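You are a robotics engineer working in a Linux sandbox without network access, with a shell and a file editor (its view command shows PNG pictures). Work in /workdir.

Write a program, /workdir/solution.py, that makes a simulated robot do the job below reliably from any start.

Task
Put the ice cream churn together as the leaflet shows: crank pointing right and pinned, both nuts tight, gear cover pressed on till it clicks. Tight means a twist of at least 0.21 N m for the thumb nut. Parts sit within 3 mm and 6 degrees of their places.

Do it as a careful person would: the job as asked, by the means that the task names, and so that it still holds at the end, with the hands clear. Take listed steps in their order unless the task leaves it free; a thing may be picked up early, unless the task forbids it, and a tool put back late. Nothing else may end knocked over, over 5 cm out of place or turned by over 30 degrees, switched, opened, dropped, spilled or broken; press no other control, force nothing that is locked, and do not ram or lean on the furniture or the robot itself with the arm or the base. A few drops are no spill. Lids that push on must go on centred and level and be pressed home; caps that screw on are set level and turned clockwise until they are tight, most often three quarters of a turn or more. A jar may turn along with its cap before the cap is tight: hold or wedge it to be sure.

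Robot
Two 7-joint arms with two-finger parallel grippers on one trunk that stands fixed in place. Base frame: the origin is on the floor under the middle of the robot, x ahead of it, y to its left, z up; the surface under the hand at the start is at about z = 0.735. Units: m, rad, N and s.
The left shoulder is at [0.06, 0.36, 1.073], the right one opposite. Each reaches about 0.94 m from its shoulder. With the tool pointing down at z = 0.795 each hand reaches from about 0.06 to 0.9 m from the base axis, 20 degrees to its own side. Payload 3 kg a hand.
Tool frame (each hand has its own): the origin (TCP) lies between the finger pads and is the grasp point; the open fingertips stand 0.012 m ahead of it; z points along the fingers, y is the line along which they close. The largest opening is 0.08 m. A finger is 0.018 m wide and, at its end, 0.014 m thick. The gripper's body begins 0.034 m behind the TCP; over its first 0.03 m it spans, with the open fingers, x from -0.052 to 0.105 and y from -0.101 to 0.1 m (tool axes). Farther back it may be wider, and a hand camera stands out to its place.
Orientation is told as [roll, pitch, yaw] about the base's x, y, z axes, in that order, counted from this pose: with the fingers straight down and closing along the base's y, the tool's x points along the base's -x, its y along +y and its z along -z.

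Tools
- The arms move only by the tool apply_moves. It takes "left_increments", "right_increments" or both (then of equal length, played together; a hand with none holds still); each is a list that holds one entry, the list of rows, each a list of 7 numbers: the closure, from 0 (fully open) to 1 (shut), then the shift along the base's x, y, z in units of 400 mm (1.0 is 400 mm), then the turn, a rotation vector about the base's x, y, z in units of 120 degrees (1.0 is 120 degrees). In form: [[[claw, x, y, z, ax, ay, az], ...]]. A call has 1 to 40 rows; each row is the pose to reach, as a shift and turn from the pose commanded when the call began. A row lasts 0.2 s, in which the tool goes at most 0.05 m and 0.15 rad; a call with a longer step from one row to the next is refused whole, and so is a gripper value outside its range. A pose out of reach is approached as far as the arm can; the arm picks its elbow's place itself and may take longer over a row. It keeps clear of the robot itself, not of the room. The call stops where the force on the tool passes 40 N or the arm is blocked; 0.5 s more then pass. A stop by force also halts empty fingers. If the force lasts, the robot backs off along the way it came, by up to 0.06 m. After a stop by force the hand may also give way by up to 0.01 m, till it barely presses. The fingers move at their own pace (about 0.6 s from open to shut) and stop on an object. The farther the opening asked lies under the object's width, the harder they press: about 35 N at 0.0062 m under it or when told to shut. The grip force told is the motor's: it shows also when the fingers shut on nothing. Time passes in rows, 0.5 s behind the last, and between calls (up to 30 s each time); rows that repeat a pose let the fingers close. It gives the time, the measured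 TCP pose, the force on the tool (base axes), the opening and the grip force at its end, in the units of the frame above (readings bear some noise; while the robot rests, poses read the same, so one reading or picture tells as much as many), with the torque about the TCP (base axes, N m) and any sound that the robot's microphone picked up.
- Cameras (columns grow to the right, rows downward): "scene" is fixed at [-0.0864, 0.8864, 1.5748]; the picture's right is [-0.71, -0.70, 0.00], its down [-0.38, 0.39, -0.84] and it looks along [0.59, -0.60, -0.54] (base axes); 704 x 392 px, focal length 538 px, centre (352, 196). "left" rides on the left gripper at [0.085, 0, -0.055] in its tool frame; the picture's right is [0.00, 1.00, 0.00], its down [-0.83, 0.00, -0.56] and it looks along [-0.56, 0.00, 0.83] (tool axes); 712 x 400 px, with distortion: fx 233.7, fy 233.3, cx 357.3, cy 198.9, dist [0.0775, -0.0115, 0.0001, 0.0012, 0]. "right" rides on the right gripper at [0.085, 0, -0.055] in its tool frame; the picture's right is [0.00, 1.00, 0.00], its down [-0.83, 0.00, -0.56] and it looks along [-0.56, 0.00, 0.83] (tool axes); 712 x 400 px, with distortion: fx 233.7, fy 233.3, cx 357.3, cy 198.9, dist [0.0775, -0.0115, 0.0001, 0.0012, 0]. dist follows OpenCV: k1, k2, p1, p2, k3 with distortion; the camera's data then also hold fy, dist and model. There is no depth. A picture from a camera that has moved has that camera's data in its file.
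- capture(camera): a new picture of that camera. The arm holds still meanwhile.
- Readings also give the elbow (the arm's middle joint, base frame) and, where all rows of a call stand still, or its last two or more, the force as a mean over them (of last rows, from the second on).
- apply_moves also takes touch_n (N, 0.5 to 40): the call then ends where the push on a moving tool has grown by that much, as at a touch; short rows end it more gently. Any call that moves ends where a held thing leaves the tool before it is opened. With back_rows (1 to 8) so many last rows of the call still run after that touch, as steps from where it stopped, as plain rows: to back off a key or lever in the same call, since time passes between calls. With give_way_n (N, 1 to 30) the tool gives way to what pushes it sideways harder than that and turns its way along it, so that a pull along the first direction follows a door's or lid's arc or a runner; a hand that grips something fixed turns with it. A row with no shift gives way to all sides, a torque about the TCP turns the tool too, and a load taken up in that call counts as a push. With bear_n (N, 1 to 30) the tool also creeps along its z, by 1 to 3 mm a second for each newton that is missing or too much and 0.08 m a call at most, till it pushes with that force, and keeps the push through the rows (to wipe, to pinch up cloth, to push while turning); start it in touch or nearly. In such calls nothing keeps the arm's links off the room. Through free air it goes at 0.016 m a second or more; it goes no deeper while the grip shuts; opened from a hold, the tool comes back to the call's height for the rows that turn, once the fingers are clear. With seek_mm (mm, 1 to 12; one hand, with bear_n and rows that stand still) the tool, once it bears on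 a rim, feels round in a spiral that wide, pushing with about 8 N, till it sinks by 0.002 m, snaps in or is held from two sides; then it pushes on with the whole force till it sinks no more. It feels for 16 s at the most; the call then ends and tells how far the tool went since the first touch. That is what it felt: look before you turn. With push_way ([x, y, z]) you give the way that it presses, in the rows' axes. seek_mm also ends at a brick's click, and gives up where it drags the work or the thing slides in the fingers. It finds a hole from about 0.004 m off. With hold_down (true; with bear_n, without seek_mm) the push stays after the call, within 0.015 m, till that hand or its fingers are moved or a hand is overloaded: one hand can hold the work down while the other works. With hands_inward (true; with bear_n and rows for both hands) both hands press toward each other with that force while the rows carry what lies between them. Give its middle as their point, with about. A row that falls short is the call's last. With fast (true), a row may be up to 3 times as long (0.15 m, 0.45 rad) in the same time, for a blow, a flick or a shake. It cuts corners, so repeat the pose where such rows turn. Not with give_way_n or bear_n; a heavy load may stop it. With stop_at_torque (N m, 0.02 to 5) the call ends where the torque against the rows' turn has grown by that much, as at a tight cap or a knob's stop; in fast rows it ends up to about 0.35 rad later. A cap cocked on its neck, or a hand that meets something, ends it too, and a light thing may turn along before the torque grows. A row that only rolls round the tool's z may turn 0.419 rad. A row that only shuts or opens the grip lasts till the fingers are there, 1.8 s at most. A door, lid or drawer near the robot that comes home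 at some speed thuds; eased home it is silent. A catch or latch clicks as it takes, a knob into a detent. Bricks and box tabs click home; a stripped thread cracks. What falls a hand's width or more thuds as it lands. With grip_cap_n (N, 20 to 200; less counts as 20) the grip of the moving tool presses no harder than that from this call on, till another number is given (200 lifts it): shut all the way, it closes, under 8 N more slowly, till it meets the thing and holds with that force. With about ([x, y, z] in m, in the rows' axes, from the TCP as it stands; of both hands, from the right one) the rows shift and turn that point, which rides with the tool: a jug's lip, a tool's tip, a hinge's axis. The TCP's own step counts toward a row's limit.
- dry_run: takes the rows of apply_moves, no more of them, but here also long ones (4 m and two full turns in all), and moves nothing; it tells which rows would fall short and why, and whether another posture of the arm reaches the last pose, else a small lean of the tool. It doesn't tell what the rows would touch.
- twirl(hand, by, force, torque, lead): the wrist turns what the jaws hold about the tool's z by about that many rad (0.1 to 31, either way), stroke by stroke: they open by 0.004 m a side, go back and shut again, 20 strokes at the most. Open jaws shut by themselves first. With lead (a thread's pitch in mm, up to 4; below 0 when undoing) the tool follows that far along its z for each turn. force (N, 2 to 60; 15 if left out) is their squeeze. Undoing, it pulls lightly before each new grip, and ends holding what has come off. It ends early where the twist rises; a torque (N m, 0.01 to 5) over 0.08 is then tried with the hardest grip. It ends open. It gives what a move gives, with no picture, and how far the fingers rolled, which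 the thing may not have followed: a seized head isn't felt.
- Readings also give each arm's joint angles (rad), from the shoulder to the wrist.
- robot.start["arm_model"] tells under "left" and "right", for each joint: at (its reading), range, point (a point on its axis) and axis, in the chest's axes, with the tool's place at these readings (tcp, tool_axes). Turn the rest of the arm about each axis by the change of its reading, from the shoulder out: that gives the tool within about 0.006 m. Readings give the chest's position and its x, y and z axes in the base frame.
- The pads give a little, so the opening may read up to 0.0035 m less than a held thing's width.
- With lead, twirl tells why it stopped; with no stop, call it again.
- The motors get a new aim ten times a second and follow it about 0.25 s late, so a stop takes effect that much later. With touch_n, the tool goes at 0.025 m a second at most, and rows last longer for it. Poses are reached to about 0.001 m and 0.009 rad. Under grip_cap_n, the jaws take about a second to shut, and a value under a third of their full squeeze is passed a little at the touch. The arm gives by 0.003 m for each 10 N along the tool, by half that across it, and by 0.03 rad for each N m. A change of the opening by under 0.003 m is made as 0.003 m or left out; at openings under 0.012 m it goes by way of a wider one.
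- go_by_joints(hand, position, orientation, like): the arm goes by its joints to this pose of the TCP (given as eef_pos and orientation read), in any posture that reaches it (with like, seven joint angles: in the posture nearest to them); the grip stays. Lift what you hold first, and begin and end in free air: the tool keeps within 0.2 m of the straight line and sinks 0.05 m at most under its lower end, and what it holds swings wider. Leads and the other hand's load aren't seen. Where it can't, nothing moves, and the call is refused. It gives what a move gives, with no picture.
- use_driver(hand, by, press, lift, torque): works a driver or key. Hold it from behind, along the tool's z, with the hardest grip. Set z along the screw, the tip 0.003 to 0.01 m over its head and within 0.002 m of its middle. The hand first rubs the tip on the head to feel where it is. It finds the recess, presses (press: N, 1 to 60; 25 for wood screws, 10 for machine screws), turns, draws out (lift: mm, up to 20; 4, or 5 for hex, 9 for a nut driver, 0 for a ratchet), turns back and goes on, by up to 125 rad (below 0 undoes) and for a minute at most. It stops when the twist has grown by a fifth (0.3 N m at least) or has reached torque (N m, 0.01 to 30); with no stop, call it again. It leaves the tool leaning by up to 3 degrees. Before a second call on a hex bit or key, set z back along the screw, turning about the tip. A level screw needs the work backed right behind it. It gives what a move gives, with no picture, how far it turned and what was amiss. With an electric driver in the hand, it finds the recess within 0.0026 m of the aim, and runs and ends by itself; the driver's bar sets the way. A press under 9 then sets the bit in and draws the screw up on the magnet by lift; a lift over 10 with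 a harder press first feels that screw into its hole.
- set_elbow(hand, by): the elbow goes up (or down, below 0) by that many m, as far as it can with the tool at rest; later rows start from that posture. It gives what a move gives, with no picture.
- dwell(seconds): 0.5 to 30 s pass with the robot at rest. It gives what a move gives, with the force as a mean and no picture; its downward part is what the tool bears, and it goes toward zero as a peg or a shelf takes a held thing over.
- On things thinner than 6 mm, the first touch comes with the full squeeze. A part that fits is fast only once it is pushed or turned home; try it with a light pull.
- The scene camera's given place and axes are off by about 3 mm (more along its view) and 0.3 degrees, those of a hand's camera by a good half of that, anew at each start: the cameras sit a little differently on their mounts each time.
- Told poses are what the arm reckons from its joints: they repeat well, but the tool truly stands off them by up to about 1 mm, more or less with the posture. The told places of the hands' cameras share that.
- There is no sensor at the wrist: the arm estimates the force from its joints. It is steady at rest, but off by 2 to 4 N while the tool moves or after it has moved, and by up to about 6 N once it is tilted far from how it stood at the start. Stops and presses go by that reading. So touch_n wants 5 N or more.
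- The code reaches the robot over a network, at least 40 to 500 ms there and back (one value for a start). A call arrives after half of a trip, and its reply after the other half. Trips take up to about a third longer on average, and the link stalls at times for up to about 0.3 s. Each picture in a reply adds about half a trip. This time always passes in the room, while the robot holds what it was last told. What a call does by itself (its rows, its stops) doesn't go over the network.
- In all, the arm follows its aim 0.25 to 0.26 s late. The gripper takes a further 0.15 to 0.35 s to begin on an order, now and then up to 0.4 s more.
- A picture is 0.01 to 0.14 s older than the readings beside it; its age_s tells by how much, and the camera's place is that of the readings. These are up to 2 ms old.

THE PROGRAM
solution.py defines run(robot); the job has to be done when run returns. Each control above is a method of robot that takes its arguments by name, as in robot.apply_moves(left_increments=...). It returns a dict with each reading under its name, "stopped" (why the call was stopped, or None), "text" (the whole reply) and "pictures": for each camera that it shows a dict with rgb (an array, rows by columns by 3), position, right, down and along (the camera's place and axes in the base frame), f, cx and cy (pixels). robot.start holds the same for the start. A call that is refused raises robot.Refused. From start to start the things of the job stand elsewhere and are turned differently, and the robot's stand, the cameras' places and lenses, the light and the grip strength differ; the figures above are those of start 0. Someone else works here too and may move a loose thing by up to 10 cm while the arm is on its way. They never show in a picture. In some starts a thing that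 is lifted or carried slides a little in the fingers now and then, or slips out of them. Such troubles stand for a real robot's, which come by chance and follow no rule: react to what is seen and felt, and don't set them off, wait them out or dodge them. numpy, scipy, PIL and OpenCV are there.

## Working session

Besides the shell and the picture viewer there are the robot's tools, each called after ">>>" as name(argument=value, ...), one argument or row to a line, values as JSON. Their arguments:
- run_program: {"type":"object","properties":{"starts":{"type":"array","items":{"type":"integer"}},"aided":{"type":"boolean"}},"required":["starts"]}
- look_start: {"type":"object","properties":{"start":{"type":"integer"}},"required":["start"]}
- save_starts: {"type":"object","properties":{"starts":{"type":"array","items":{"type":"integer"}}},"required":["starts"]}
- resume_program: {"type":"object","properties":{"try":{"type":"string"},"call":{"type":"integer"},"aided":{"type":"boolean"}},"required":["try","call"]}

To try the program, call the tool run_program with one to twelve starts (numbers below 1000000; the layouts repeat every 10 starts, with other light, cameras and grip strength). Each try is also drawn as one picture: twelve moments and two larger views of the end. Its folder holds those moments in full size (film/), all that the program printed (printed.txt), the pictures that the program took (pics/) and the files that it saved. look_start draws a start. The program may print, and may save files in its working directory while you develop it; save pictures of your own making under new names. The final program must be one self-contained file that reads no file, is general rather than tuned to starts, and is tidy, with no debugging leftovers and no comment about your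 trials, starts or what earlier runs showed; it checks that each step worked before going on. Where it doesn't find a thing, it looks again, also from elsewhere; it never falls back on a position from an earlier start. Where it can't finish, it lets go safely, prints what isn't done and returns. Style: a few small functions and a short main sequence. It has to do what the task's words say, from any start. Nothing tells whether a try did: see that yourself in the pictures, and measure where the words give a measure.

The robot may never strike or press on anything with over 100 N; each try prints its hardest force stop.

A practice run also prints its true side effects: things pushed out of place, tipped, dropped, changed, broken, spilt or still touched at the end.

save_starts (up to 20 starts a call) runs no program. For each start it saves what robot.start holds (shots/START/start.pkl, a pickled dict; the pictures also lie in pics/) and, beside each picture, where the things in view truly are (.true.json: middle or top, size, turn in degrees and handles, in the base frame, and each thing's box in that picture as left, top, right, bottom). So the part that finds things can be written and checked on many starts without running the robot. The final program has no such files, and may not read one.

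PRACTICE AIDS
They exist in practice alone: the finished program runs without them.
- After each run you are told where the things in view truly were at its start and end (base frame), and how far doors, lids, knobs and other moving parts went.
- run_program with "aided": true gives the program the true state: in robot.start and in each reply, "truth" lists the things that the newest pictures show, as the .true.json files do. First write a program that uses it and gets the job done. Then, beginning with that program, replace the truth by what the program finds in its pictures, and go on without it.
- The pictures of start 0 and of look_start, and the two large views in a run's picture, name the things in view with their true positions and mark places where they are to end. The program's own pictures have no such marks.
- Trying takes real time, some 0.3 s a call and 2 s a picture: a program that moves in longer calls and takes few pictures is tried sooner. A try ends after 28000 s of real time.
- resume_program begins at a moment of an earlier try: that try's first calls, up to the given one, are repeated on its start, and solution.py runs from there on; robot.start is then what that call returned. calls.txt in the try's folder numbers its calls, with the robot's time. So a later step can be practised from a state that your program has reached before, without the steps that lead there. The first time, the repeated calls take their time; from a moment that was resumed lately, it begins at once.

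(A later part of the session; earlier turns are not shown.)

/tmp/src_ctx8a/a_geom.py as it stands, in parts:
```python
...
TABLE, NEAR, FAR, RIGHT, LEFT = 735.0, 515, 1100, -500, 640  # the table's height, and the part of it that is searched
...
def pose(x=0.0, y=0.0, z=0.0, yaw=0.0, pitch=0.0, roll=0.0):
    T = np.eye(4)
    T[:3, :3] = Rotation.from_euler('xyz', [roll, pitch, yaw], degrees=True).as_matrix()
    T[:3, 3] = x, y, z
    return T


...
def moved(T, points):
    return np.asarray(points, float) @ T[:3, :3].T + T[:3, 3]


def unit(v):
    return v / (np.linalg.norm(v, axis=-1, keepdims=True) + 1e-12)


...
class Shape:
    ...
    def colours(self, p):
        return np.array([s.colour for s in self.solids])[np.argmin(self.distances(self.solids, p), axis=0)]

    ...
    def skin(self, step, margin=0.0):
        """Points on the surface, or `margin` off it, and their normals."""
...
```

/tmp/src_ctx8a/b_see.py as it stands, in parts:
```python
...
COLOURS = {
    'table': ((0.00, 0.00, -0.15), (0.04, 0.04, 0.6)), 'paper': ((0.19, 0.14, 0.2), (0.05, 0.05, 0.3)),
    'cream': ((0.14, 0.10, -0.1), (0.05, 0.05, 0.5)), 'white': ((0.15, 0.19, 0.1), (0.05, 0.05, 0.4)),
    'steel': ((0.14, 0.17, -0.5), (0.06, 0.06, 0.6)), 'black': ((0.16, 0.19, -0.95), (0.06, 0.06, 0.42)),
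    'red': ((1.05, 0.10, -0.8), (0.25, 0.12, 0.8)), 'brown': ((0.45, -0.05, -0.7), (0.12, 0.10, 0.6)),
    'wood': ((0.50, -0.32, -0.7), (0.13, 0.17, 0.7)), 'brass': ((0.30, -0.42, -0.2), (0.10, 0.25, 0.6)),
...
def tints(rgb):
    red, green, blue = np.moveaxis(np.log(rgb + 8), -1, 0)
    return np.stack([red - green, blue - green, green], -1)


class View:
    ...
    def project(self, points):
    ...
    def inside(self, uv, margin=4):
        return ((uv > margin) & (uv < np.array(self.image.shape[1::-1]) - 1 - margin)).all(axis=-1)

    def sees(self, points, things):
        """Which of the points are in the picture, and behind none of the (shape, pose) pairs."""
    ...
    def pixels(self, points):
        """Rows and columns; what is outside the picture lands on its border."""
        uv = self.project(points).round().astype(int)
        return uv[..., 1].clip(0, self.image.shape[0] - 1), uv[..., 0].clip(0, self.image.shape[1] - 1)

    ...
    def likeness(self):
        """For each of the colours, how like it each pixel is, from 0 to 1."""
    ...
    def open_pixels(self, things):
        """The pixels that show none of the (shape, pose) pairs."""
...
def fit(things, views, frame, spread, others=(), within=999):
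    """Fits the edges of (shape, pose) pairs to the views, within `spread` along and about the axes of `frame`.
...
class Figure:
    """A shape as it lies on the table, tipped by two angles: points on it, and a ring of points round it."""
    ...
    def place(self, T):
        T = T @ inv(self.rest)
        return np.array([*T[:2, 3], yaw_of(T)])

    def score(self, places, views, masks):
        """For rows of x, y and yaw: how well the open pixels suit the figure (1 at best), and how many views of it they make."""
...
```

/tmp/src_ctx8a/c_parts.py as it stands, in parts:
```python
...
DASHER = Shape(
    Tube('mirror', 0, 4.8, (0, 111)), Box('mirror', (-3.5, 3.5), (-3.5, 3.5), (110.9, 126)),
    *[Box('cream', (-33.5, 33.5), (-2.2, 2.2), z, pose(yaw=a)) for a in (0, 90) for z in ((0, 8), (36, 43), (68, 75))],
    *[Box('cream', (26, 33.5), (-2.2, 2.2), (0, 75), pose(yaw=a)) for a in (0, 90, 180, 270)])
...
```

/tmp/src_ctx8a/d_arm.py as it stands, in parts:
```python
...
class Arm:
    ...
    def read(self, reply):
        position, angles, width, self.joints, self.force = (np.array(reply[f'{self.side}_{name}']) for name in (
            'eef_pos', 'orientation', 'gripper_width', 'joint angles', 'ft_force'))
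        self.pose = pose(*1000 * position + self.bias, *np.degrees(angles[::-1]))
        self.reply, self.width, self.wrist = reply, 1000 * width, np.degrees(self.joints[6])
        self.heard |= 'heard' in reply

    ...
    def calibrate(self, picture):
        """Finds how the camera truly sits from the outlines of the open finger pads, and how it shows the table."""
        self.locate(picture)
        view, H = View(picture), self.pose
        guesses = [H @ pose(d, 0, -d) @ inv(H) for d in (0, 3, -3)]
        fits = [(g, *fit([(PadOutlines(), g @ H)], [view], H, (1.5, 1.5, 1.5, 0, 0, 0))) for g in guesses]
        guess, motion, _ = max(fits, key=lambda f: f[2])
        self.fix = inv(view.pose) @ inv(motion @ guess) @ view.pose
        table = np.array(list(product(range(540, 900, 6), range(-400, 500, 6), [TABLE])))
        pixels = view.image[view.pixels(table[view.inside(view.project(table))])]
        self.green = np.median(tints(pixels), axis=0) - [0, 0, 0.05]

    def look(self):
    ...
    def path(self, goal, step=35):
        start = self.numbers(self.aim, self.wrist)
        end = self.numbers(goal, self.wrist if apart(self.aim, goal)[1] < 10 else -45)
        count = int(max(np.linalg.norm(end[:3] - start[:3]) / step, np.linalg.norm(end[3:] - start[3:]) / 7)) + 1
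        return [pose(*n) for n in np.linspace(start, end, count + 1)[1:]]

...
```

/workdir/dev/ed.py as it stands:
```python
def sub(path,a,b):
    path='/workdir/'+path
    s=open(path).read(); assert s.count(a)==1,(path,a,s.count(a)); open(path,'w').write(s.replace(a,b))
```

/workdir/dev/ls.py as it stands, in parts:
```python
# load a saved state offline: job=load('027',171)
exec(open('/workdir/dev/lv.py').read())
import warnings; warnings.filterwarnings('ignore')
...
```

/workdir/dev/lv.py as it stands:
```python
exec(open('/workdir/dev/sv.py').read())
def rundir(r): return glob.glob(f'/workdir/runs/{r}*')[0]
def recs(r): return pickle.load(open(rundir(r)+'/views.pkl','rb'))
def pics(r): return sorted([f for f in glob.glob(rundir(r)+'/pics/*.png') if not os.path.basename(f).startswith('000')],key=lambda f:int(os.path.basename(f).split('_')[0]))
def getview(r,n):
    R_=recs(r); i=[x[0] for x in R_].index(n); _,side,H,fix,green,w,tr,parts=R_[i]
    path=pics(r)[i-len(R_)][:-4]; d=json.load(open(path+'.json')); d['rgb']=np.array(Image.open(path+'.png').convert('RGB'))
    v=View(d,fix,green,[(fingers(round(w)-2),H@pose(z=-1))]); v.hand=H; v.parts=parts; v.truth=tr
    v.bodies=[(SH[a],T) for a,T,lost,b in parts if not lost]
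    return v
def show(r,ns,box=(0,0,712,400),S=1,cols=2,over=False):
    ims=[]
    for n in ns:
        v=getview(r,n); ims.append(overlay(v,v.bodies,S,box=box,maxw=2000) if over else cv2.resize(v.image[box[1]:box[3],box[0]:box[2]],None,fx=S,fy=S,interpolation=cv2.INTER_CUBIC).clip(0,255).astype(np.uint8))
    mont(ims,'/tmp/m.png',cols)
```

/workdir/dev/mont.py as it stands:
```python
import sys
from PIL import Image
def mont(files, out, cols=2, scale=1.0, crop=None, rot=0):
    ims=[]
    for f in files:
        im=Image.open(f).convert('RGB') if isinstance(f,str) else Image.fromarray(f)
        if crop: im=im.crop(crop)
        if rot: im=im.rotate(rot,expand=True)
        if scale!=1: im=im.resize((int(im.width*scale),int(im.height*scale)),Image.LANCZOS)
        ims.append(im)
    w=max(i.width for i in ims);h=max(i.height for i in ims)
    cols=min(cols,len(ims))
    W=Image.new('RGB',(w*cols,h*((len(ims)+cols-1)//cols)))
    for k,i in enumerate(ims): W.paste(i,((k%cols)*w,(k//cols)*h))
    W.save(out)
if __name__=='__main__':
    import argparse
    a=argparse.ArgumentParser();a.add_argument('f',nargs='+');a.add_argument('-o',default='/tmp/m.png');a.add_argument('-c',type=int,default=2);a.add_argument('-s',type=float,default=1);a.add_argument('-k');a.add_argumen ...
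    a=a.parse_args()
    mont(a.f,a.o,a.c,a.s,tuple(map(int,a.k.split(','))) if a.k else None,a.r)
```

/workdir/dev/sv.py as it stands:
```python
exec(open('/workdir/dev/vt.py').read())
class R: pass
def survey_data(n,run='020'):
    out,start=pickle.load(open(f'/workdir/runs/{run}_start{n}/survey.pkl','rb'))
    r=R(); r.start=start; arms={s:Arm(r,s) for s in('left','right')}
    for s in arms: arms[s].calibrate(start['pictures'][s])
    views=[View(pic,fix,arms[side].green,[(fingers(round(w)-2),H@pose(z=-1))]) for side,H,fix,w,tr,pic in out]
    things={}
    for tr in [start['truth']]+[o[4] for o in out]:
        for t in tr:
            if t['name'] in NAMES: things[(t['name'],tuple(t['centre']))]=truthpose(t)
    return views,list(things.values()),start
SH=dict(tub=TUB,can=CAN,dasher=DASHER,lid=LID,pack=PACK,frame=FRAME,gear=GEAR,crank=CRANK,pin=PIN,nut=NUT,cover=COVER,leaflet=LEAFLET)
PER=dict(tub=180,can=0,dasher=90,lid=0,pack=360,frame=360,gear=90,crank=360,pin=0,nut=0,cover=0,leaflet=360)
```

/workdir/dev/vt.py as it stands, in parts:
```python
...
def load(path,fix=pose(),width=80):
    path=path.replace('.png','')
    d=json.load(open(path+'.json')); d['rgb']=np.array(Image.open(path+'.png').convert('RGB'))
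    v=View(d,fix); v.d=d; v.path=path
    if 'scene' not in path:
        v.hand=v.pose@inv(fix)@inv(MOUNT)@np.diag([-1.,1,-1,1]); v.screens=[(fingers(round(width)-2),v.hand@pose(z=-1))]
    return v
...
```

```bash
cd /workdir; echo == 52; awk '/===== pack/{p=1} p' runs/047_start52/log.txt | grep -v "meas \|churn d" | cut -c1-170 | head -50; echo == 54; awk '/===== pack/{p=1} p' runs/047_start54/log.txt | grep -v "meas \|churn d" | cut -c1-170 | head -70
```

```text
== 52
#163 ===== pack t=351 cpu 99
#163 take pack left (689.9 405.7 839.0 -1.1 0.0 0.0) -> (785.8 84.1 853.0 0.1 0.0 0.0) cpu 103
#173   took w22.4
#177   held pack q0.54 d (-0.1 0.0 -0.3 -0.1 -0.0 0.0) true-est (-0.1 -0.2 0.2) yaw -0 tilt 0/0
#180     l (786.3 84.6 853.2 0.9 0.1 0.3) F (0.4 -0.7 -1.6) w22.4 TOUCH 
#181   in pack (0.2 -0.0 -0.3 0.3 0.1 0.1)
#185 ===== pack t=393 cpu 104
#185 SHOVE pack (903.1 515.9 758.2)
#204 find pack near (903.4 516.3 758.2) yaw -2 tilt 90 true-est (0.6 -1.3 -0.2) yaw 0 tilt 90/90
#204 SHOVE pack (903.4 516.2 758.2)
#223 find pack near (900.9 517.2 758.2) yaw 0 tilt 90 true-est (1.1 -0.2 -0.2) yaw 0 tilt 90/90
#223 SHOVE pack (900.9 517.2 758.2)
#242 find pack near (899.6 517.6 758.2) yaw 1 tilt 90 true-est (1.4 -0.6 -0.2) yaw 0 tilt 90/90
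#242 SHOVE pack (899.7 517.6 758.2)
#261 find pack near (899.4 518.1 758.2) yaw 1 tilt 90 true-est (1.6 -1.1 -0.2) yaw 0 tilt 90/90
#261 SHOVE pack (899.4 518.1 758.2)
#280 find pack near (899.0 518.2 758.2) yaw 1 tilt 90 true-est (1.0 -0.2 -0.2) yaw 0 tilt 90/90
#280 SHOVE pack (899.0 518.2 758.2)
#299 find pack near (898.3 518.7 758.2) yaw 2 tilt 90 true-est (1.7 -0.7 -0.2) yaw 0 tilt 90/90
#299 SHOVE pack (898.3 518.6 758.2)
#318 find pack near (897.3 519.2 758.2) yaw 2 tilt 90 true-est (1.7 -0.2 -0.2) yaw 0 tilt 90/90
#318 SHOVE pack (897.3 519.2 758.2)
#337 find pack near (895.6 520.0 758.2) yaw 4 tilt 90 true-est (1.4 -1.0 -0.2) yaw 0 tilt 90/90
#337 SHOVE pack (895.6 520.0 758.2)
#356 find pack near (895.0 519.9 758.2) yaw 4 tilt 90 true-est (1.0 -0.9 -0.2) yaw 0 tilt 90/90
#356 SHOVE pack (895.1 519.9 758.2)
#375 find pack near (894.2 520.3 758.2) yaw 5 tilt 90 true-est (1.8 -0.3 -0.2) yaw 0 tilt 90/90
#375 SHOVE pack (894.2 520.3 758.2)
#394 find pack near (893.0 521.1 758.2) yaw 6 tilt 90 true-est (1.0 -1.1 -0.2) yaw 0 tilt 90/90
#394 SHOVE pack (893.0 521.1 758.2)
#413 find pack near (890.8 521.5 758.2) yaw 7 tilt 90 true-est (1.2 -0.5 -0.2) yaw 0 tilt 90/90
#413 SHOVE pack (890.8 521.5 758.2)
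#432 find pack near (890.2 521.6 758.2) yaw 8 tilt 90 true-est (0.8 -0.6 -0.2) yaw 0 tilt 90/90
#432 SHOVE pack (890.2 521.6 758.2)
#451 find pack near (889.9 522.0 758.2) yaw 8 tilt 90 true-est (1.1 -1.0 -0.2) yaw 0 tilt 90/90
#451 SHOVE pack (889.9 522.0 758.2)
#470 find pack near (889.1 522.2 758.2) yaw 9 tilt 90 true-est (0.9 -0.2 -0.2) yaw 0 tilt 90/90
#470 SHOVE pack (889.1 522.2 758.2)
#489 find pack near (888.5 522.3 758.2) yaw 9 tilt 90 true-est (1.5 -0.3 -0.2) yaw 0 tilt 90/90
== 54
#96 ===== pack t=226 cpu 68
#96 take pack left (650.0 465.9 839.0 25.3 0.0 0.0) -> (785.3 86.6 853.0 0.6 0.0 0.0) cpu 73
#106   took w22.3
#110   held pack q0.56 d (0.3 0.0 0.0 0.3 -0.1 -0.0) true-est (0.5 1.0 0.2) yaw -0 tilt 0/0
#113     l (785.6 86.8 853.5 0.6 0.0 0.0) F (-0.5 2.5 -1.4) w22.3 TOUCH 
#114   in pack (0.1 0.1 0.1 -0.2 0.1 -0.0)
#118 ===== pack t=271 cpu 74
#118 take pack left (754.8 448.9 839.0 -4.5 0.0 0.0) -> (663.2 85.3 853.0 -179.2 0.0 0.0) cpu 78
#128   took w22.3
#130     l (711.9 280.2 1003.5 -85.5 0.3 0.3) F (-0.2 1.5 -0.1) w0.0 the held thing left the tool {'heard': 'thud'}
#130 RECOVER stopped in row 12 (left hand): the held thing left the tool; the commanded pose is now the measured one
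#143 find pack wide (694.8 234.4 758.2) yaw -106 tilt 90 
#155 find pack near (695.3 234.4 758.2) yaw -106 tilt 90 true-est (0.7 1.6 -0.2) yaw 0 tilt 90/90
#167 PULLED (724.2 86.1 735.0 0.8 0.0 0.0) goal (734.6 27.0 735.0 0.8 0.0 0.0) [('right', '(736.2 -70.1 937.6 91.0 0.3 0.3)')]
#177 find tub wide (729.8 34.1 809.2) yaw 2 tilt 0 true-est (2.2 0.9 -0.2) yaw -0 tilt 0/0
#188 PULLED (729.8 34.1 735.0 2.1 0.0 0.0) goal (759.8 -17.8 735.0 2.1 0.0 0.0) [('right', '(763.2 -114.8 937.7 92.2 0.0 -0.3)')]
#198 find tub wide (748.6 -7.0 809.2) yaw 4 tilt 0 true-est (2.4 1.0 -0.2) yaw -0 tilt 0/0
#198 take pack left (681.1 185.2 756.0 73.9 0.0 0.0) -> (730.6 249.3 756.0 30.0 0.0 0.0) cpu 116
#208   took w22.3
#208 PUT DOWN pack (730.6 249.3 756.0) tilt 0
#212     l (730.7 249.6 756.8 29.9 -0.1 -0.1) F (-0.6 0.6 1.3) w22.0 TOUCH 
#227 find pack near (775.9 273.9 758.2) yaw -150 tilt 90 true-est (1.1 1.1 -0.2) yaw 0 tilt 90/90
#227 take pack left (731.2 248.2 753.9 -150.1 42.0 0.0) -> (779.3 275.0 841.4 0.0 -48.0 0.0) cpu 124
#238   took w22.3
#238 PUT DOWN pack (779.3 275.0 841.4) tilt 48
#243     l (779.0 275.2 850.8 -0.1 -47.9 -0.2) F (-0.9 2.1 -1.6) w22.0 TOUCH 
#244     l (779.0 275.2 850.7 -0.1 -47.9 -0.2) F (-0.7 2.4 -1.3) w22.0 TOUCH 
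#245     l (779.3 275.3 850.4 -0.1 -47.9 -0.2) F (-0.3 1.8 -1.9) w22.0 TOUCH 
#260 find pack near (792.5 273.2 789.8) yaw 16 tilt 0 true-est (0.5 1.8 0.2) yaw 0 tilt 0/0
#260 take pack left (802.3 276.0 839.0 15.7 0.0 0.0) -> (687.8 -11.7 853.0 -175.6 0.0 0.0) cpu 128
#270   took w22.3
#271     l (802.2 276.0 953.7 16.1 0.0 -0.1) F (0.2 0.8 0.5) w0.0 the held thing left the tool 
#271 RECOVER stopped in row 4 (left hand): the held thing left the tool; the commanded pose is now the measured one
#282 find pack wide (849.9 265.5 758.2) yaw 24 tilt 90 
#294 find pack near (850.8 265.8 758.2) yaw 24 tilt 90 true-est (1.2 1.2 -0.2) yaw 0 tilt 90/90
#294 SHOVE pack (850.8 265.8 758.2)
#314 find pack near LOST
#324 find pack wide (849.6 265.4 758.2) yaw 24 tilt 90 
#328   OFFSET (0.5 1.6 2.0)
#336 find pack near (850.6 266.0 758.2) yaw 24 tilt 90 true-est (1.4 1.0 -0.2) yaw 0 tilt 90/90
#336 SHOVE pack (850.8 266.1 758.2)
#356 find pack near LOST
#365 UNTWIST right (-0.9 -0.6 0.8 2.5 0.4 1.1 -0.4)
#368 find pack wide (849.6 265.1 758.2) yaw 24 tilt 90 
#380 find pack near (850.7 266.1 758.2) yaw 24 tilt 90 true-est (1.3 0.9 -0.2) yaw 0 tilt 90/90
#380 SHOVE pack (850.8 266.1 758.2)
#400 find pack near LOST
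#410 find pack wide (849.5 265.7 758.2) yaw 24 tilt 90 
#422 find pack near (850.5 266.5 758.2) yaw 24 tilt 90 true-est (0.5 1.5 -0.2) yaw 0 tilt 90/90
#422 SHOVE pack (850.5 266.5 758.2)
#442 find pack near LOST
#452 find pack wide (849.5 265.8 758.2) yaw 24 tilt 90 
#464 find pack near (850.4 266.6 758.2) yaw 24 tilt 90 true-est (0.6 1.4 -0.2) yaw 0 tilt 90/90
#464 SHOVE pack (850.4 266.6 758.2)
#484 find pack near LOST
#494 find pack wide (849.1 265.9 758.2) yaw 24 tilt 90 
#506 find pack near (850.4 266.7 758.2) yaw 24 tilt 90 true-est (0.6 1.3 -0.2) yaw 0 tilt 90/90
#506 SHOVE pack (850.4 266.7 758.2)
#526 find pack near LOST
#531   OFFSET (0.1 1.7 1.9)
#536 find pack wide (849.4 266.1 758.2) yaw 24 tilt 90 
#548 find pack near (850.4 266.9 758.2) yaw 24 tilt 90 true-est (0.6 1.1 -0.2) yaw 0 tilt 90/90
#548 SHOVE pack (850.4 266.9 758.2)
#568 find pack near LOST
#578 find pack wide (849.1 266.0 758.2) yaw 24 tilt 90 
#590 find pack near (850.2 266.7 758.2) yaw 24 tilt 90 true-est (0.8 1.3 -0.2) yaw 0 tilt 90/90
#590 SHOVE pack (850.2 266.7 758.2)
#610 find pack near LOST
#620 find pack wide (849.1 266.4 758.2) yaw 24 tilt 90 
#632 find pack near (850.2 266.8 758.2) yaw 24 tilt 90 true-est (0.8 1.2 -0.2) yaw 0 tilt 90/90
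```

```bash
cd /workdir; sed -n '185,206p' runs/047_start52/calls.txt | tr '\n' ';'; echo; awk '/===== lid/{p=1} /===== pack/{p=0} p' runs/047_start52/log.txt | cut -c1-170; head -30 runs/047_start53/log.txt | cut -c1-150; cat dev/vt.py | head -40
```

```text
185 392.7 s capture;186 411.6 s apply_moves;187 414.9 s apply_moves;188 417.4 s apply_moves;189 419.6 s apply_moves;190 424.2 s apply_moves;191 425.4 s apply_moves;192 426.8 s apply_moves;193 428.5 s apply_moves;194 433.3 s apply_moves;195 434.7 s apply_moves;196 434.8 s capture;197 435.7 s apply_moves;198 438.5 s apply_moves;199 439.4 s apply_moves;200 439.4 s capture;201 440.3 s apply_moves;202 443.3 s apply_moves;203 444.2 s apply_moves;204 444.3 s capture;205 465.5 s apply_moves;206 467.5 s apply_moves;
#104 ===== lid t=239 cpu 76
#104 take pack left (771.5 405.0 839.0 13.1 -6.0 0.0) -> (834.9 549.9 839.0 15.0 -6.0 0.0) cpu 88
#107   meas pack q0.68 d (-0.4 0.2 0.0 -0.1) true-est (0.7 -0.6 0.2) yaw 0 tilt 0/0
#110   meas pack q0.55 d (0.1 -0.4 0.0 -0.1) true-est (0.6 -0.2 0.2) yaw 0 tilt 0/0
#114   took w22.4
#114 PUT DOWN pack (834.9 549.9 839.0) tilt 6
#116     l (835.4 550.2 1002.3 14.7 -5.7 0.0) F (0.9 0.2 -0.1) w0.0 the held thing left the tool {'heard': 'thud'}
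#116 RECOVER stopped in row 5 (left hand): the held thing left the tool; the commanded pose is now the measured one
#129 find pack wide (903.3 515.6 758.2) yaw -1 tilt 90 
#141 find pack near (903.1 515.9 758.2) yaw -2 tilt 90 true-est (0.9 -0.9 -0.2) yaw 0 tilt 90/90
#141 take lid left (744.0 285.7 759.0 -94.3 0.0 0.0) -> (724.7 84.2 864.0 -29.9 0.0 0.0) cpu 98
#145   meas lid q0.74 d (-0.7 -0.7 0.0 -0.0) true-est (0.0 -1.2 -0.0) yaw 0 tilt 0/0
#148   meas lid q0.62 d (0.2 -0.4 0.0 -0.0) true-est (0.1 -1.6 -0.0) yaw 0 tilt 0/0
#152   took w25.3
#156   held lid q0.55 d (0.2 0.0 -0.8 0.0 -0.0 -0.0) true-est (1.3 -0.6 0.5) yaw 0 tilt 0/0
#156   churn d (0.2 -0.1 0.0) true-est (0.2 -1.0 -0.2) yaw -0
#158     l (724.8 83.7 864.0 -29.0 0.3 0.3) F (-0.2 0.3 0.3) w25.3 TOUCH 
#159   in lid (0.4 0.6 -0.5 0.3 -0.2 0.4)
#163   meas lid q0.67 d (0.5 0.1 0.0 -0.0) true-est (1.3 -0.5 -0.0) yaw 0 tilt 0/0
#0 ===== tub t=0 cpu 1
#10 find dasher wide LOST
#24 find dasher wide LOST
#24 take nut left (680.4 177.2 750.0 -26.2 0.0 0.0) -> (675.0 550.0 750.0 -0.0 0.0 0.0) cpu 54
#27   meas nut q0.80 d (0.4 -0.3 0.0 -0.0) true-est (-0.7 2.2 -0.0) yaw 0 tilt 0/0
#30   meas nut q0.73 d (-0.1 0.1 0.0 -0.0) true-est (-0.6 2.1 -0.0) yaw 0 tilt 0/0
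#34   took w27.5
#34 PUT DOWN nut (675.0 550.0 750.0) tilt 0
#38     l (674.7 550.2 750.0 -0.1 0.1 -0.2) F (-0.8 1.6 -1.9) w27.5 TOUCH 
#53 find nut near (675.5 550.3 744.0) yaw -146 tilt 0 true-est (-1.5 1.7 -0.0) yaw 0 tilt 0/0
#63 find dasher wide LOST
#77 find dasher wide LOST
#80   meas tub q0.73 d (-0.4 0.2 0.0 -0.2) true-est (-0.3 2.8 -0.2) yaw 0 tilt 0/0
#83   meas tub q0.65 d (0.1 0.0 0.0 0.1) true-est (-0.4 2.7 -0.2) yaw 0 tilt 0/0
#86    pinch w7.7 (733.5 79.2 843.1 -71.3 0.1 0.1) F (0.5 0.0 -2.2) true-est (154.9 147.1 1.0) yaw 12 tilt 0/0
#89 PULLED (811.7 104.1 735.0 2.9 0.0 0.0) goal (722.0 80.0 735.0 0.0 0.0 0.0) [('left', '(642.5 58.4 912.7 -75.1 0.1 0.0)')]
#98 find tub wide (727.2 79.5 809.2) yaw -3 tilt 0 true-est (-0.2 1.5 -0.2) yaw 0 tilt 0/0
#98 find dasher wide LOST
#102 UNTWIST left (2.0 0.7 -2.2 2.5 0.6 1.2 -0.6)
#114 find dasher wide LOST
#114 ===== can t=264 cpu 96
#124 find dasher wide LOST
#138 find dasher wide LOST
#138 take can left (850.3 304.7 823.0 -11.2 -6.0 0.0) -> (727.0 79.7 837.0 -48.2 -6.0 0.0) cpu 112
#141   meas can q0.62 d (0.2 -0.4 0.0 -0.0) true-est (-1.1 2.2 -0.0) yaw 0 tilt 0/0
#144   meas can q0.55 d (0.1 0.1 0.0 -0.0) true-est (-1.1 2.3 -0.0) yaw 0 tilt 0/0
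#148   took w76.0
#152   held can q0.61 d (-0.2 0.0 1.1 -0.0 -0.1 0.0) true-est (0.4 2.0 -1.1) yaw 0 tilt 0/0
#152   churn d (-0.2 -0.2 -0.1) true-est (-0.0 1.7 -0.2) yaw 0
#155     l (727.1 79.2 837.1 -48.4 -6.1 -0.2) F (1.1 1.2 -4.1) w76.0 TOUCH 
import sys, json, glob, time, os, pickle
sys.path.insert(0,'/workdir/dev')
from PIL import Image
from mont import mont
for f in sorted(glob.glob('/workdir/src/*.py')): exec(compile(open(f).read(),f,'exec'))
np.set_printoptions(precision=1,suppress=True,linewidth=200)
MOUNT=np.eye(4); MOUNT[:3,:3]=np.array([[0,1,0],[-0.8268,0,-0.5625],[-0.5625,0,0.8268]]).T; MOUNT[:3,3]=[85,0,-55]
def nums(T): return np.r_[T[:3,3],Rotation.from_matrix(T[:3,:3]).as_euler('xyz',degrees=True)[::-1]]
def load(path,fix=pose(),width=80):
    path=path.replace('.png','')
    d=json.load(open(path+'.json')); d['rgb']=np.array(Image.open(path+'.png').convert('RGB'))
    v=View(d,fix); v.d=d; v.path=path
    if 'scene' not in path:
        v.hand=v.pose@inv(fix)@inv(MOUNT)@np.diag([-1.,1,-1,1]); v.screens=[(fingers(round(width)-2),v.hand@pose(z=-1))]
    return v
def overlay(view,things,S=4,margin=15,others=(),box=None,maxw=700):
    uv=view.project(visible_edges(view,things,others,view.eye,9999)[0]); H,W=view.image.shape[:2]
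    if len(uv)==0 and not box: return np.zeros((10,10,3),np.uint8)
    if box: x0,y0,x1,y1=box
    else: x0,y0=np.maximum(uv.min(0)-margin,0).astype(int); x1,y1=np.minimum(uv.max(0)+margin,[W,H]).astype(int)
    S=min(S,maxw/max(x1-x0,y1-y0))
    im=cv2.resize(view.image[y0:y1,x0:x1],None,fx=S,fy=S,interpolation=cv2.INTER_CUBIC).clip(0,255).astype(np.uint8)
    for u in (uv-[x0,y0]+0.5)*S-0.5: cv2.circle(im,tuple(np.round(u*16).astype(int)),12 if S>2 else 7,(255,0,255),-1,cv2.LINE_AA,4)
    return im
NAMES={'churn tub':'tub','cream can':'can','churn dasher':'dasher','can lid':'lid','freezer pack':'pack','gear frame':'frame','drive gear':'gear','churn crank':'crank','crank pin':'pin','thumb nut':'nut','gear cover':'cover','leaflet':'leaflet'}
OFF={'frame':(30,0),'crank':(30,35),'pack':(10,0),'leaflet':(-96,0)}
def truthpose(t):
    n=NAMES[t['name']]; return n,pose(t['centre'][0]*1000,t['centre'][1]*1000,t['foot_top_z'][0]*1000,t['yaw']+90)@pose(*OFF.get(n,(0,0)))
def startthings(s):
    out={}
    for c in ('scene','left','right'):
        for t in json.load(open(f'/workdir/shots/{s}/pics/000_{c}.true.json'))['things']:
            if t['name'] in NAMES: out[(t['name'],tuple(t['centre']))]=truthpose(t)
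    return [list(x) for x in out.values()]
class FakeRobot:
    def __init__(s,n): s.start=pickle.load(open(f'/workdir/shots/{n}/start.pkl','rb'))
```

View /workdir/runs/047_start52/film.png

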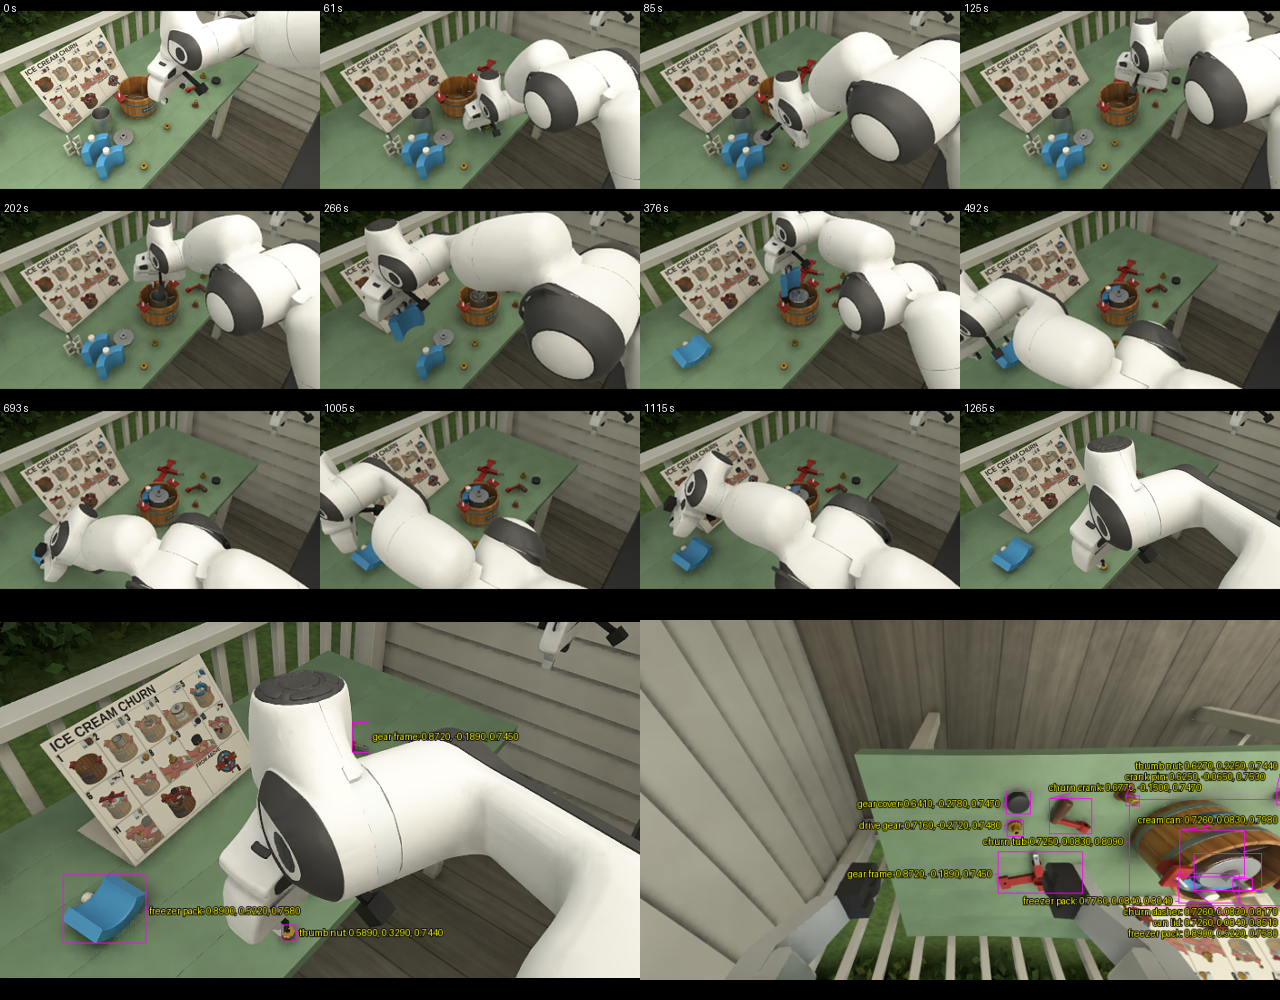

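```bash
cd /workdir; export OMP_NUM_THREADS=1 OPENBLAS_NUM_THREADS=1; cat > /tmp/d53.py <<'EOF'
exec(open('/workdir/dev/lv.py').read())
r='047_start53'; R_=recs(r); ns=[x[0] for x in R_]; print(ns[:12], [n for n in ns if 195<n<216])
vs=[getview(r,n) for n in ns[:4]]
T=pose(838,414,735,-4)
others=[(SH[a],P) for a,P,lost,b in getview(r,ns[4]).parts if not lost]
fig=Figure(DASHER,90,0,0)
def ev(vs):
    masks=[v.open_pixels(others) for v in vs]
    m,q=fit([(DASHER,T)],vs,T,(2,2,0,0,0,4),others); pl=fig.place(m@T)
    print(pl,'q %.2f'%q,fig.score(pl[None],vs,masks))
ev(vs)
for v in vs[:2]: ev([v])
near=[getview(r,n) for n in ns if 204<n<=214]
ev(near)
for v in near: ev([v])
ims=[]
for v in vs[:2]+near:
    uv=v.project(moved(T,[[0,0,60]]))[0].astype(int); x0,y0=max(0,uv[0]-80),max(0,uv[1]-80)
    c=v.image[y0:y0+160,x0:x0+160]; lk=v.likeness[list(COLOURS).index('cream')][y0:y0+160,x0:x0+160]
    ims.append(cv2.resize(np.vstack([c,np.repeat(lk[...,None]*255,3,2)]),None,fx=1.6,fy=1.6).clip(0,255).astype(np.uint8))
mont(ims,'/tmp/m.png',5)
print(vs[0].green*100, vs[3].green*100)
EOF
python3 /tmp/d53.py
```

```text
[3, 5, 8, 10, 13, 15, 17, 20, 22, 24, 27, 30] [197, 199, 202, 204, 208, 211, 214]
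[839.1 411.9  -4. ] q 0.47 (array([0.3]), array([1.8]))
[840.1 411.5  -3.4] q 0.56 (array([0.2]), array([0.5]))
[839.4 412.1  -3.9] q 0.59 (array([0.2]), array([1.]))
[838.5 412.   -4.1] q 0.56 (array([0.2]), array([2.7]))
[838.4 410.6  -4. ] q 0.69 (array([0.1]), array([0.8]))
[839.2 411.7  -4.1] q 0.64 (array([0.2]), array([1.]))
[838.8 412.7  -4. ] q 0.65 (array([0.1]), array([1.]))
[ -7.5 -15.6 551.8] [-16.3 -20.5 510.9]
```

View /tmp/m.png

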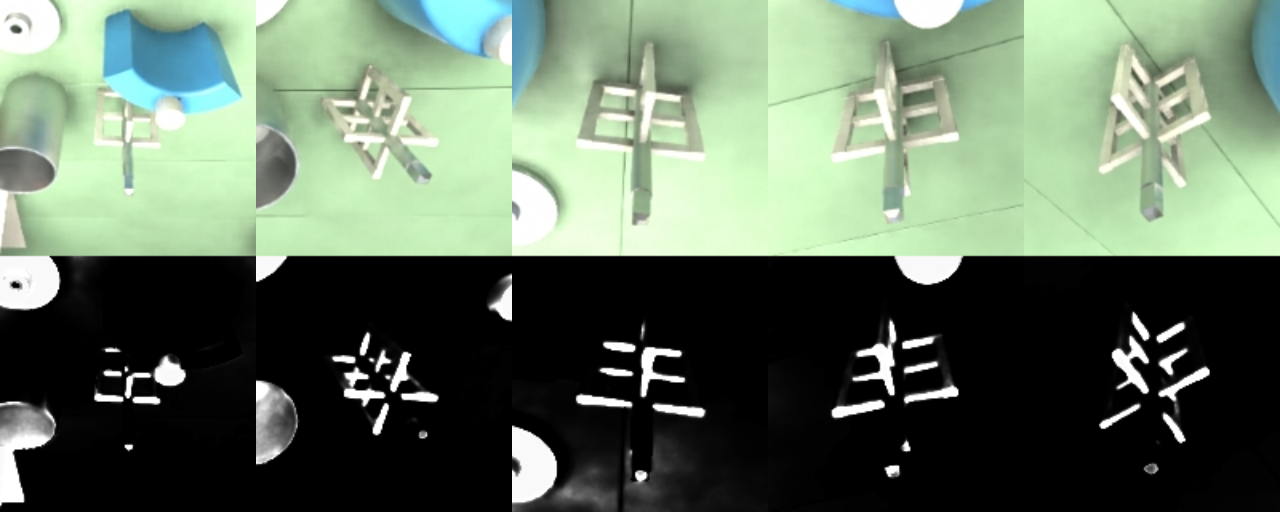

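```bash
cd /workdir; export OMP_NUM_THREADS=1 OPENBLAS_NUM_THREADS=1; cat > /tmp/d53b.py <<'EOF'
exec(open('/workdir/dev/lv.py').read())
np.set_printoptions(precision=2)
for r,Td in (('047_start53',pose(838.8,412,735,-4)),('047_start57',pose(865,417,735,-17)),('047_start50',pose(842,416,735,-2))):
    R_=recs(r); ns=[x[0] for x in R_]
    v=getview(r,ns[1]); print(r,'green',v.green)
    table=np.array(list(product(range(540,900,4),range(0,600,4),[TABLE]))); px=v.image[v.pixels(table[v.inside(v.project(table))])]
    t=tints(px); ok=(t[:,0]<0.0)&(t[:,1]<-0.05)&(t[:,0]>-0.3)&(t[:,1]>-0.35)
    for lo,hi in ((60,120),(120,160),(160,200),(200,225),(225,240),(240,250),(250,256)):
        m=ok&(px[:,1]>=lo)&(px[:,1]<hi)
        if m.sum()>20: print('   table G',lo,hi,m.sum(),np.median(t[m],0))
    p,n=DASHER.skin(1.5); cr=DASHER.colours(p)=='cream'; P=moved(Td,p); see=v.sees(P,[(DASHER,Td)])&cr
    N=n@Td[:3,:3].T; face=(unit(v.eye-P)*N).sum(1)>0.3
    seen=tints(cv2.GaussianBlur(v.image,(0,0),0.7))-v.green
    for name,m in (('top',n[:,2]>0.6),('side',abs(n[:,2])<0.3)):
        ij=v.pixels(P[see&m&face]); print('   dasher',name,len(ij[0]),np.median(seen[ij],0),np.std(seen[ij],0),dict(zip(COLOURS,v.likeness[:,ij[0],ij[1]].mean(1).round(2).tolist())))
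EOF
python3 /tmp/d53b.py; python3 - <<'EOF'
import pickle,glob,numpy as np
for d in sorted(glob.glob('/workdir/runs/04[37]*')):
    R=pickle.load(open(d+'/views.pkl','rb')); print(d[-11:],{x[1]:tuple(np.round(x[4],2).tolist()) for x in R})
EOF
```

```text
047_start53 green [-0.07 -0.16  5.52]
   table G 60 120 124 [-0.09 -0.22  4.74]
   table G 120 160 428 [-0.15 -0.22  5.02]
   table G 160 200 1035 [-0.16 -0.23  5.25]
   table G 200 225 847 [-0.17 -0.24  5.4 ]
   table G 225 240 504 [-0.16 -0.23  5.48]
   table G 240 250 577 [-0.17 -0.23  5.54]
   table G 250 256 1503 [-0.13 -0.19  5.57]
   dasher top 855 [0.07 0.09 0.01] [0.01 0.04 0.1 ] {'table': 0.67, 'paper': 0.8, 'cream': 0.88, 'white': 0.54, 'steel': 0.67, 'black': 0.44, 'red': 0.33, 'brown': 0.37, 'wood': 0.3, 'brass': 0.45, 'blue': 0.2}
   dasher side 2013 [ 0.04 -0.   -0.24] [0.03 0.03 0.13] {'table': 0.95, 'paper': 0.32, 'cream': 0.16, 'white': 0.02, 'steel': 0.06, 'black': 0.01, 'red': 0.01, 'brown': 0.01, 'wood': 0.01, 'brass': 0.03, 'blue': 0.0}
047_start57 green [-0.17 -0.24  5.03]
   table G 60 120 1574 [-0.18 -0.24  4.7 ]
   table G 120 160 3306 [-0.18 -0.24  4.98]
   table G 160 200 345 [-0.16 -0.2   5.14]
   table G 200 225 23 [-0.   -0.06  5.44]
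   dasher top 802 [0.16 0.13 0.08] [0.02 0.02 0.18] {'table': 0.0, 'paper': 0.94, 'cream': 0.81, 'white': 0.52, 'steel': 0.53, 'black': 0.04, 'red': 0.0, 'brown': 0.01, 'wood': 0.0, 'brass': 0.04, 'blue': 0.0}
   dasher side 1867 [ 0.13  0.07 -0.19] [0.03 0.03 0.17] {'table': 0.09, 'paper': 0.48, 'cream': 0.96, 'white': 0.1, 'steel': 0.32, 'black': 0.04, 'red': 0.0, 'brown': 0.02, 'wood': 0.0, 'brass': 0.05, 'blue': 0.0}
047_start50 green [-0.09 -0.25  4.98]
   table G 60 120 1578 [-0.09 -0.25  4.68]
   table G 120 160 2327 [-0.1  -0.25  5.  ]
   table G 160 200 283 [-0.09 -0.22  5.14]
   dasher top 854 [0.16 0.13 0.06] [0.03 0.03 0.24] {'table': 0.02, 'paper': 0.93, 'cream': 0.83, 'white': 0.45, 'steel': 0.5, 'black': 0.05, 'red': 0.0, 'brown': 0.01, 'wood': 0.0, 'brass': 0.04, 'blue': 0.0}
   dasher side 2097 [ 0.15  0.09 -0.28] [0.03 0.03 0.24] {'table': 0.05, 'paper': 0.75, 'cream': 0.96, 'white': 0.14, 'steel': 0.44, 'black': 0.09, 'red': 0.0, 'brown': 0.02, 'wood': 0.0, 'brass': 0.06, 'blue': 0.0}
043_start20 {'left': (-0.1, -0.25, 5.23), 'right': (-0.1, -0.26, 5.13)}
043_start21 {'left': (-0.15, -0.32, 4.87), 'right': (-0.12, -0.29, 5.2)}
043_start23 {'left': (-0.14, -0.22, 5.29), 'right': (-0.15, -0.2, 5.25)}
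043_start24 {'left': (-0.17, -0.23, 5.09), 'right': (-0.11, -0.24, 4.94)}
043_start26 {'left': (-0.14, -0.27, 5.09), 'right': (-0.14, -0.24, 5.06)}
043_start27 {'left': (-0.19, -0.24, 5.13), 'right': (-0.18, -0.24, 4.86)}
047_start50 {'left': (-0.09, -0.25, 4.98), 'right': (-0.14, -0.21, 5.06)}
047_start51 {'left': (-0.16, -0.25, 4.99), 'right': (-0.12, -0.29, 5.05)}
047_start52 {'left': (-0.17, -0.26, 4.85), 'right': (-0.11, -0.28, 4.83)}
047_start53 {'left': (-0.07, -0.16, 5.52), 'right': (-0.16, -0.21, 5.11)}
047_start54 {'left': (-0.14, -0.26, 5.09), 'right': (-0.17, -0.26, 5.18)}
047_start55 {'left': (-0.12, -0.24, 4.93), 'right': (-0.21, -0.2, 4.93)}
047_start56 {'left': (-0.25, -0.12, 5.26), 'right': (-0.15, -0.16, 5.22)}
047_start57 {'left': (-0.17, -0.24, 5.03), 'right': (-0.14, -0.25, 4.96)}
047_start58 {'left': (-0.15, -0.22, 4.88), 'right': (-0.07, -0.26, 5.01)}
047_start59 {'left': (-0.11, -0.3, 5.09), 'right': (-0.09, -0.28, 5.41)}
```

```bash
cd /workdir; export OMP_NUM_THREADS=1 OPENBLAS_NUM_THREADS=1; ls runs/047_start53/pics | head -8; cat > /tmp/tint.py <<'EOF'
exec(open('/workdir/dev/lv.py').read())
np.set_printoptions(precision=2)
table = np.array(list(product(range(540, 900, 6), range(-400, 500, 6), [TABLE])))
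for d in sorted(glob.glob('/workdir/shots/*/pics'))+sorted(glob.glob('/workdir/runs/04[137]*/pics')):
    for side in ('left','right'):
        if not os.path.exists(d+f'/000_{side}.png'): continue
        v=load(d+f'/000_{side}.png'); px=v.image[v.pixels(table[v.inside(v.project(table))])]; t=tints(px)
        old=np.median(t,0)
        keep=(np.abs(t-old)[:,:2]<0.13).all(1)&(px.max(1)<245)
        new=np.median(t[keep],0)
        if np.abs(new-old)[:2].max()>0.025 or keep.mean()<0.3: print(d[9:],side,old,new,'%.2f clipped %.2f'%(keep.mean(),(px.max(1)>=245).mean()))
EOF
python3 /tmp/tint.py
```

```text
000_left.json
000_left.png
000_right.json
000_right.png
000_scene.json
000_scene.png
003_left.json
003_left.png
shots/8/pics left [-0.07 -0.22  5.52] [-0.1  -0.23  5.42] 0.27 clipped 0.52
runs/047_start53/pics left [-0.07 -0.16  5.57] [-0.17 -0.24  5.38] 0.18 clipped 0.67
```

```bash
cd /workdir; export OMP_NUM_THREADS=1 OPENBLAS_NUM_THREADS=1; cat > dev/sc.py <<'EOF'
# colour score and edge quality at the true places: python3 dev/sc.py LEVEL RUN...   (LEVEL: table green to scale the pictures to, 0 = as they are)
exec(open('/workdir/dev/lv.py').read())
np.set_printoptions(precision=2)
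def start_pic(r,side,gain):
    p=rundir(r)+f'/pics/000_{side}'; d=json.load(open(p+'.json')); d['rgb']=(np.array(Image.open(p+'.png').convert('RGB'))*gain).clip(0,255); return d
class A(Arm):
    def __init__(s): s.bias=np.zeros(3); s.pose=pose()
def views_of(r,ns,level):
    R_=recs(r); out=[]; cal={}
    for n in ns:
        rec=[x for x in R_ if x[0]==n][0]; side=rec[1]
        if side not in cal:
            gain=max(1,level/np.exp(rec[4][2]+0.05)) if level else 1
            a=A(); a.calibrate(start_pic(r,side,gain)); cal[side]=gain,a.green
        v=getview(r,n); v.image=(v.image*cal[side][0]).clip(0,255).astype(np.float32); v.green=cal[side][1]; out.append(v)
    return out
if __name__=='__main__':
  level=float(sys.argv[1])
  for r in sys.argv[2:]:
    R_=recs(r); ns=[x[0] for x in R_]; vs=views_of(r,ns[:4],level)
    ref=[(a,T) for a,T,lost,b in R_[4][7] if not lost]
    if not any(a=='dasher' for a,T in ref): ref.append(('dasher',pose(838.8,412,735,-4)))
    ref.sort(key=lambda t:-SH[t[0]].size); out=[]
    for i,(a,T) in enumerate(ref):
        others=[(SH[b],P) for b,P in ref[:i]]; fig=Figure(SH[a],PER[a] if a!='tub' else 180,0,0)
        masks=[v.open_pixels(others) for v in vs]
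        sc=fig.score(fig.place(T)[None],vs,masks)[0][0]; out.append('%s %.2f'%(a[:4],sc))
    print(r[-7:],' '.join(out))
EOF
echo old; python3 dev/sc.py 0 047_start53 047_start50;  python3 dev/sc.py 275 047_start50 047_start56 047_start59
cat > /tmp/e2.py <<'EOF'
exec(open('/workdir/dev/ed.py').read())
sub('src/d_arm.py',"""        self.green = np.median(tints(pixels), axis=0) - [0, 0, 0.05]
""","""        seen = tints(pixels)
        usual = np.median(seen, axis=0)
        bare = (np.abs(seen - usual)[:, :2].max(axis=1) < 0.13) & (pixels.max(axis=1) < 245)  # no things, no glare
        self.green = np.r_[np.median(seen[bare, :2], axis=0), usual[2] - 0.05]
""")
EOF
python3 /tmp/e2.py; echo tintfix; python3 dev/sc.py 0 047_start53 047_start50;  python3 dev/sc.py 275 047_start50 047_start56 047_start59
```

```text
old
start53 tub 0.34 fram 0.61 pack 0.65 pack 0.54 dash 0.30 can 0.57 lid 0.78 cran 0.68 cove 0.47 gear 0.81 nut 0.67 nut 0.73 pin 0.50
start50 tub 0.40 fram 0.63 pack 0.60 pack 0.67 dash 0.50 can 0.57 lid 0.81 cran 0.71 cove 0.59 gear 0.79 nut 0.79 nut 0.80 pin 0.58
start50 tub 0.33 fram 0.55 pack 0.55 pack 0.67 dash 0.37 can 0.50 lid 0.69 cran 0.53 cove 0.22 gear 0.67 nut 0.48 nut 0.49 pin 0.46
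start56 tub 0.24 fram 0.59 pack 0.59 pack 0.59 dash 0.31 can 0.58 lid 0.52 cran 0.48 cove 0.15 gear 0.78 nut 0.57 nut 0.62 pin 0.42
start59 tub 0.40 fram 0.62 pack 0.68 pack 0.71 dash 0.53 can 0.61 lid 0.65 cran 0.59 cove 0.20 gear 0.76 nut 0.69 nut 0.73 pin 0.49
tintfix
start53 tub 0.35 fram 0.61 pack 0.66 pack 0.64 dash 0.46 can 0.70 lid 0.66 cran 0.68 cove 0.47 gear 0.81 nut 0.62 nut 0.61 pin 0.50
start50 tub 0.40 fram 0.63 pack 0.59 pack 0.66 dash 0.49 can 0.57 lid 0.81 cran 0.70 cove 0.59 gear 0.79 nut 0.79 nut 0.80 pin 0.58
start50 tub 0.34 fram 0.58 pack 0.56 pack 0.66 dash 0.45 can 0.50 lid 0.62 cran 0.60 cove 0.56 gear 0.60 nut 0.39 nut 0.41 pin 0.42
start56 tub 0.27 fram 0.63 pack 0.62 pack 0.62 dash 0.37 can 0.67 lid 0.51 cran 0.59 cove 0.44 gear 0.80 nut 0.45 nut 0.46 pin 0.47
start59 tub 0.43 fram 0.67 pack 0.70 pack 0.70 dash 0.49 can 0.58 lid 0.82 cran 0.70 cove 0.54 gear 0.79 nut 0.67 nut 0.75 pin 0.46
```

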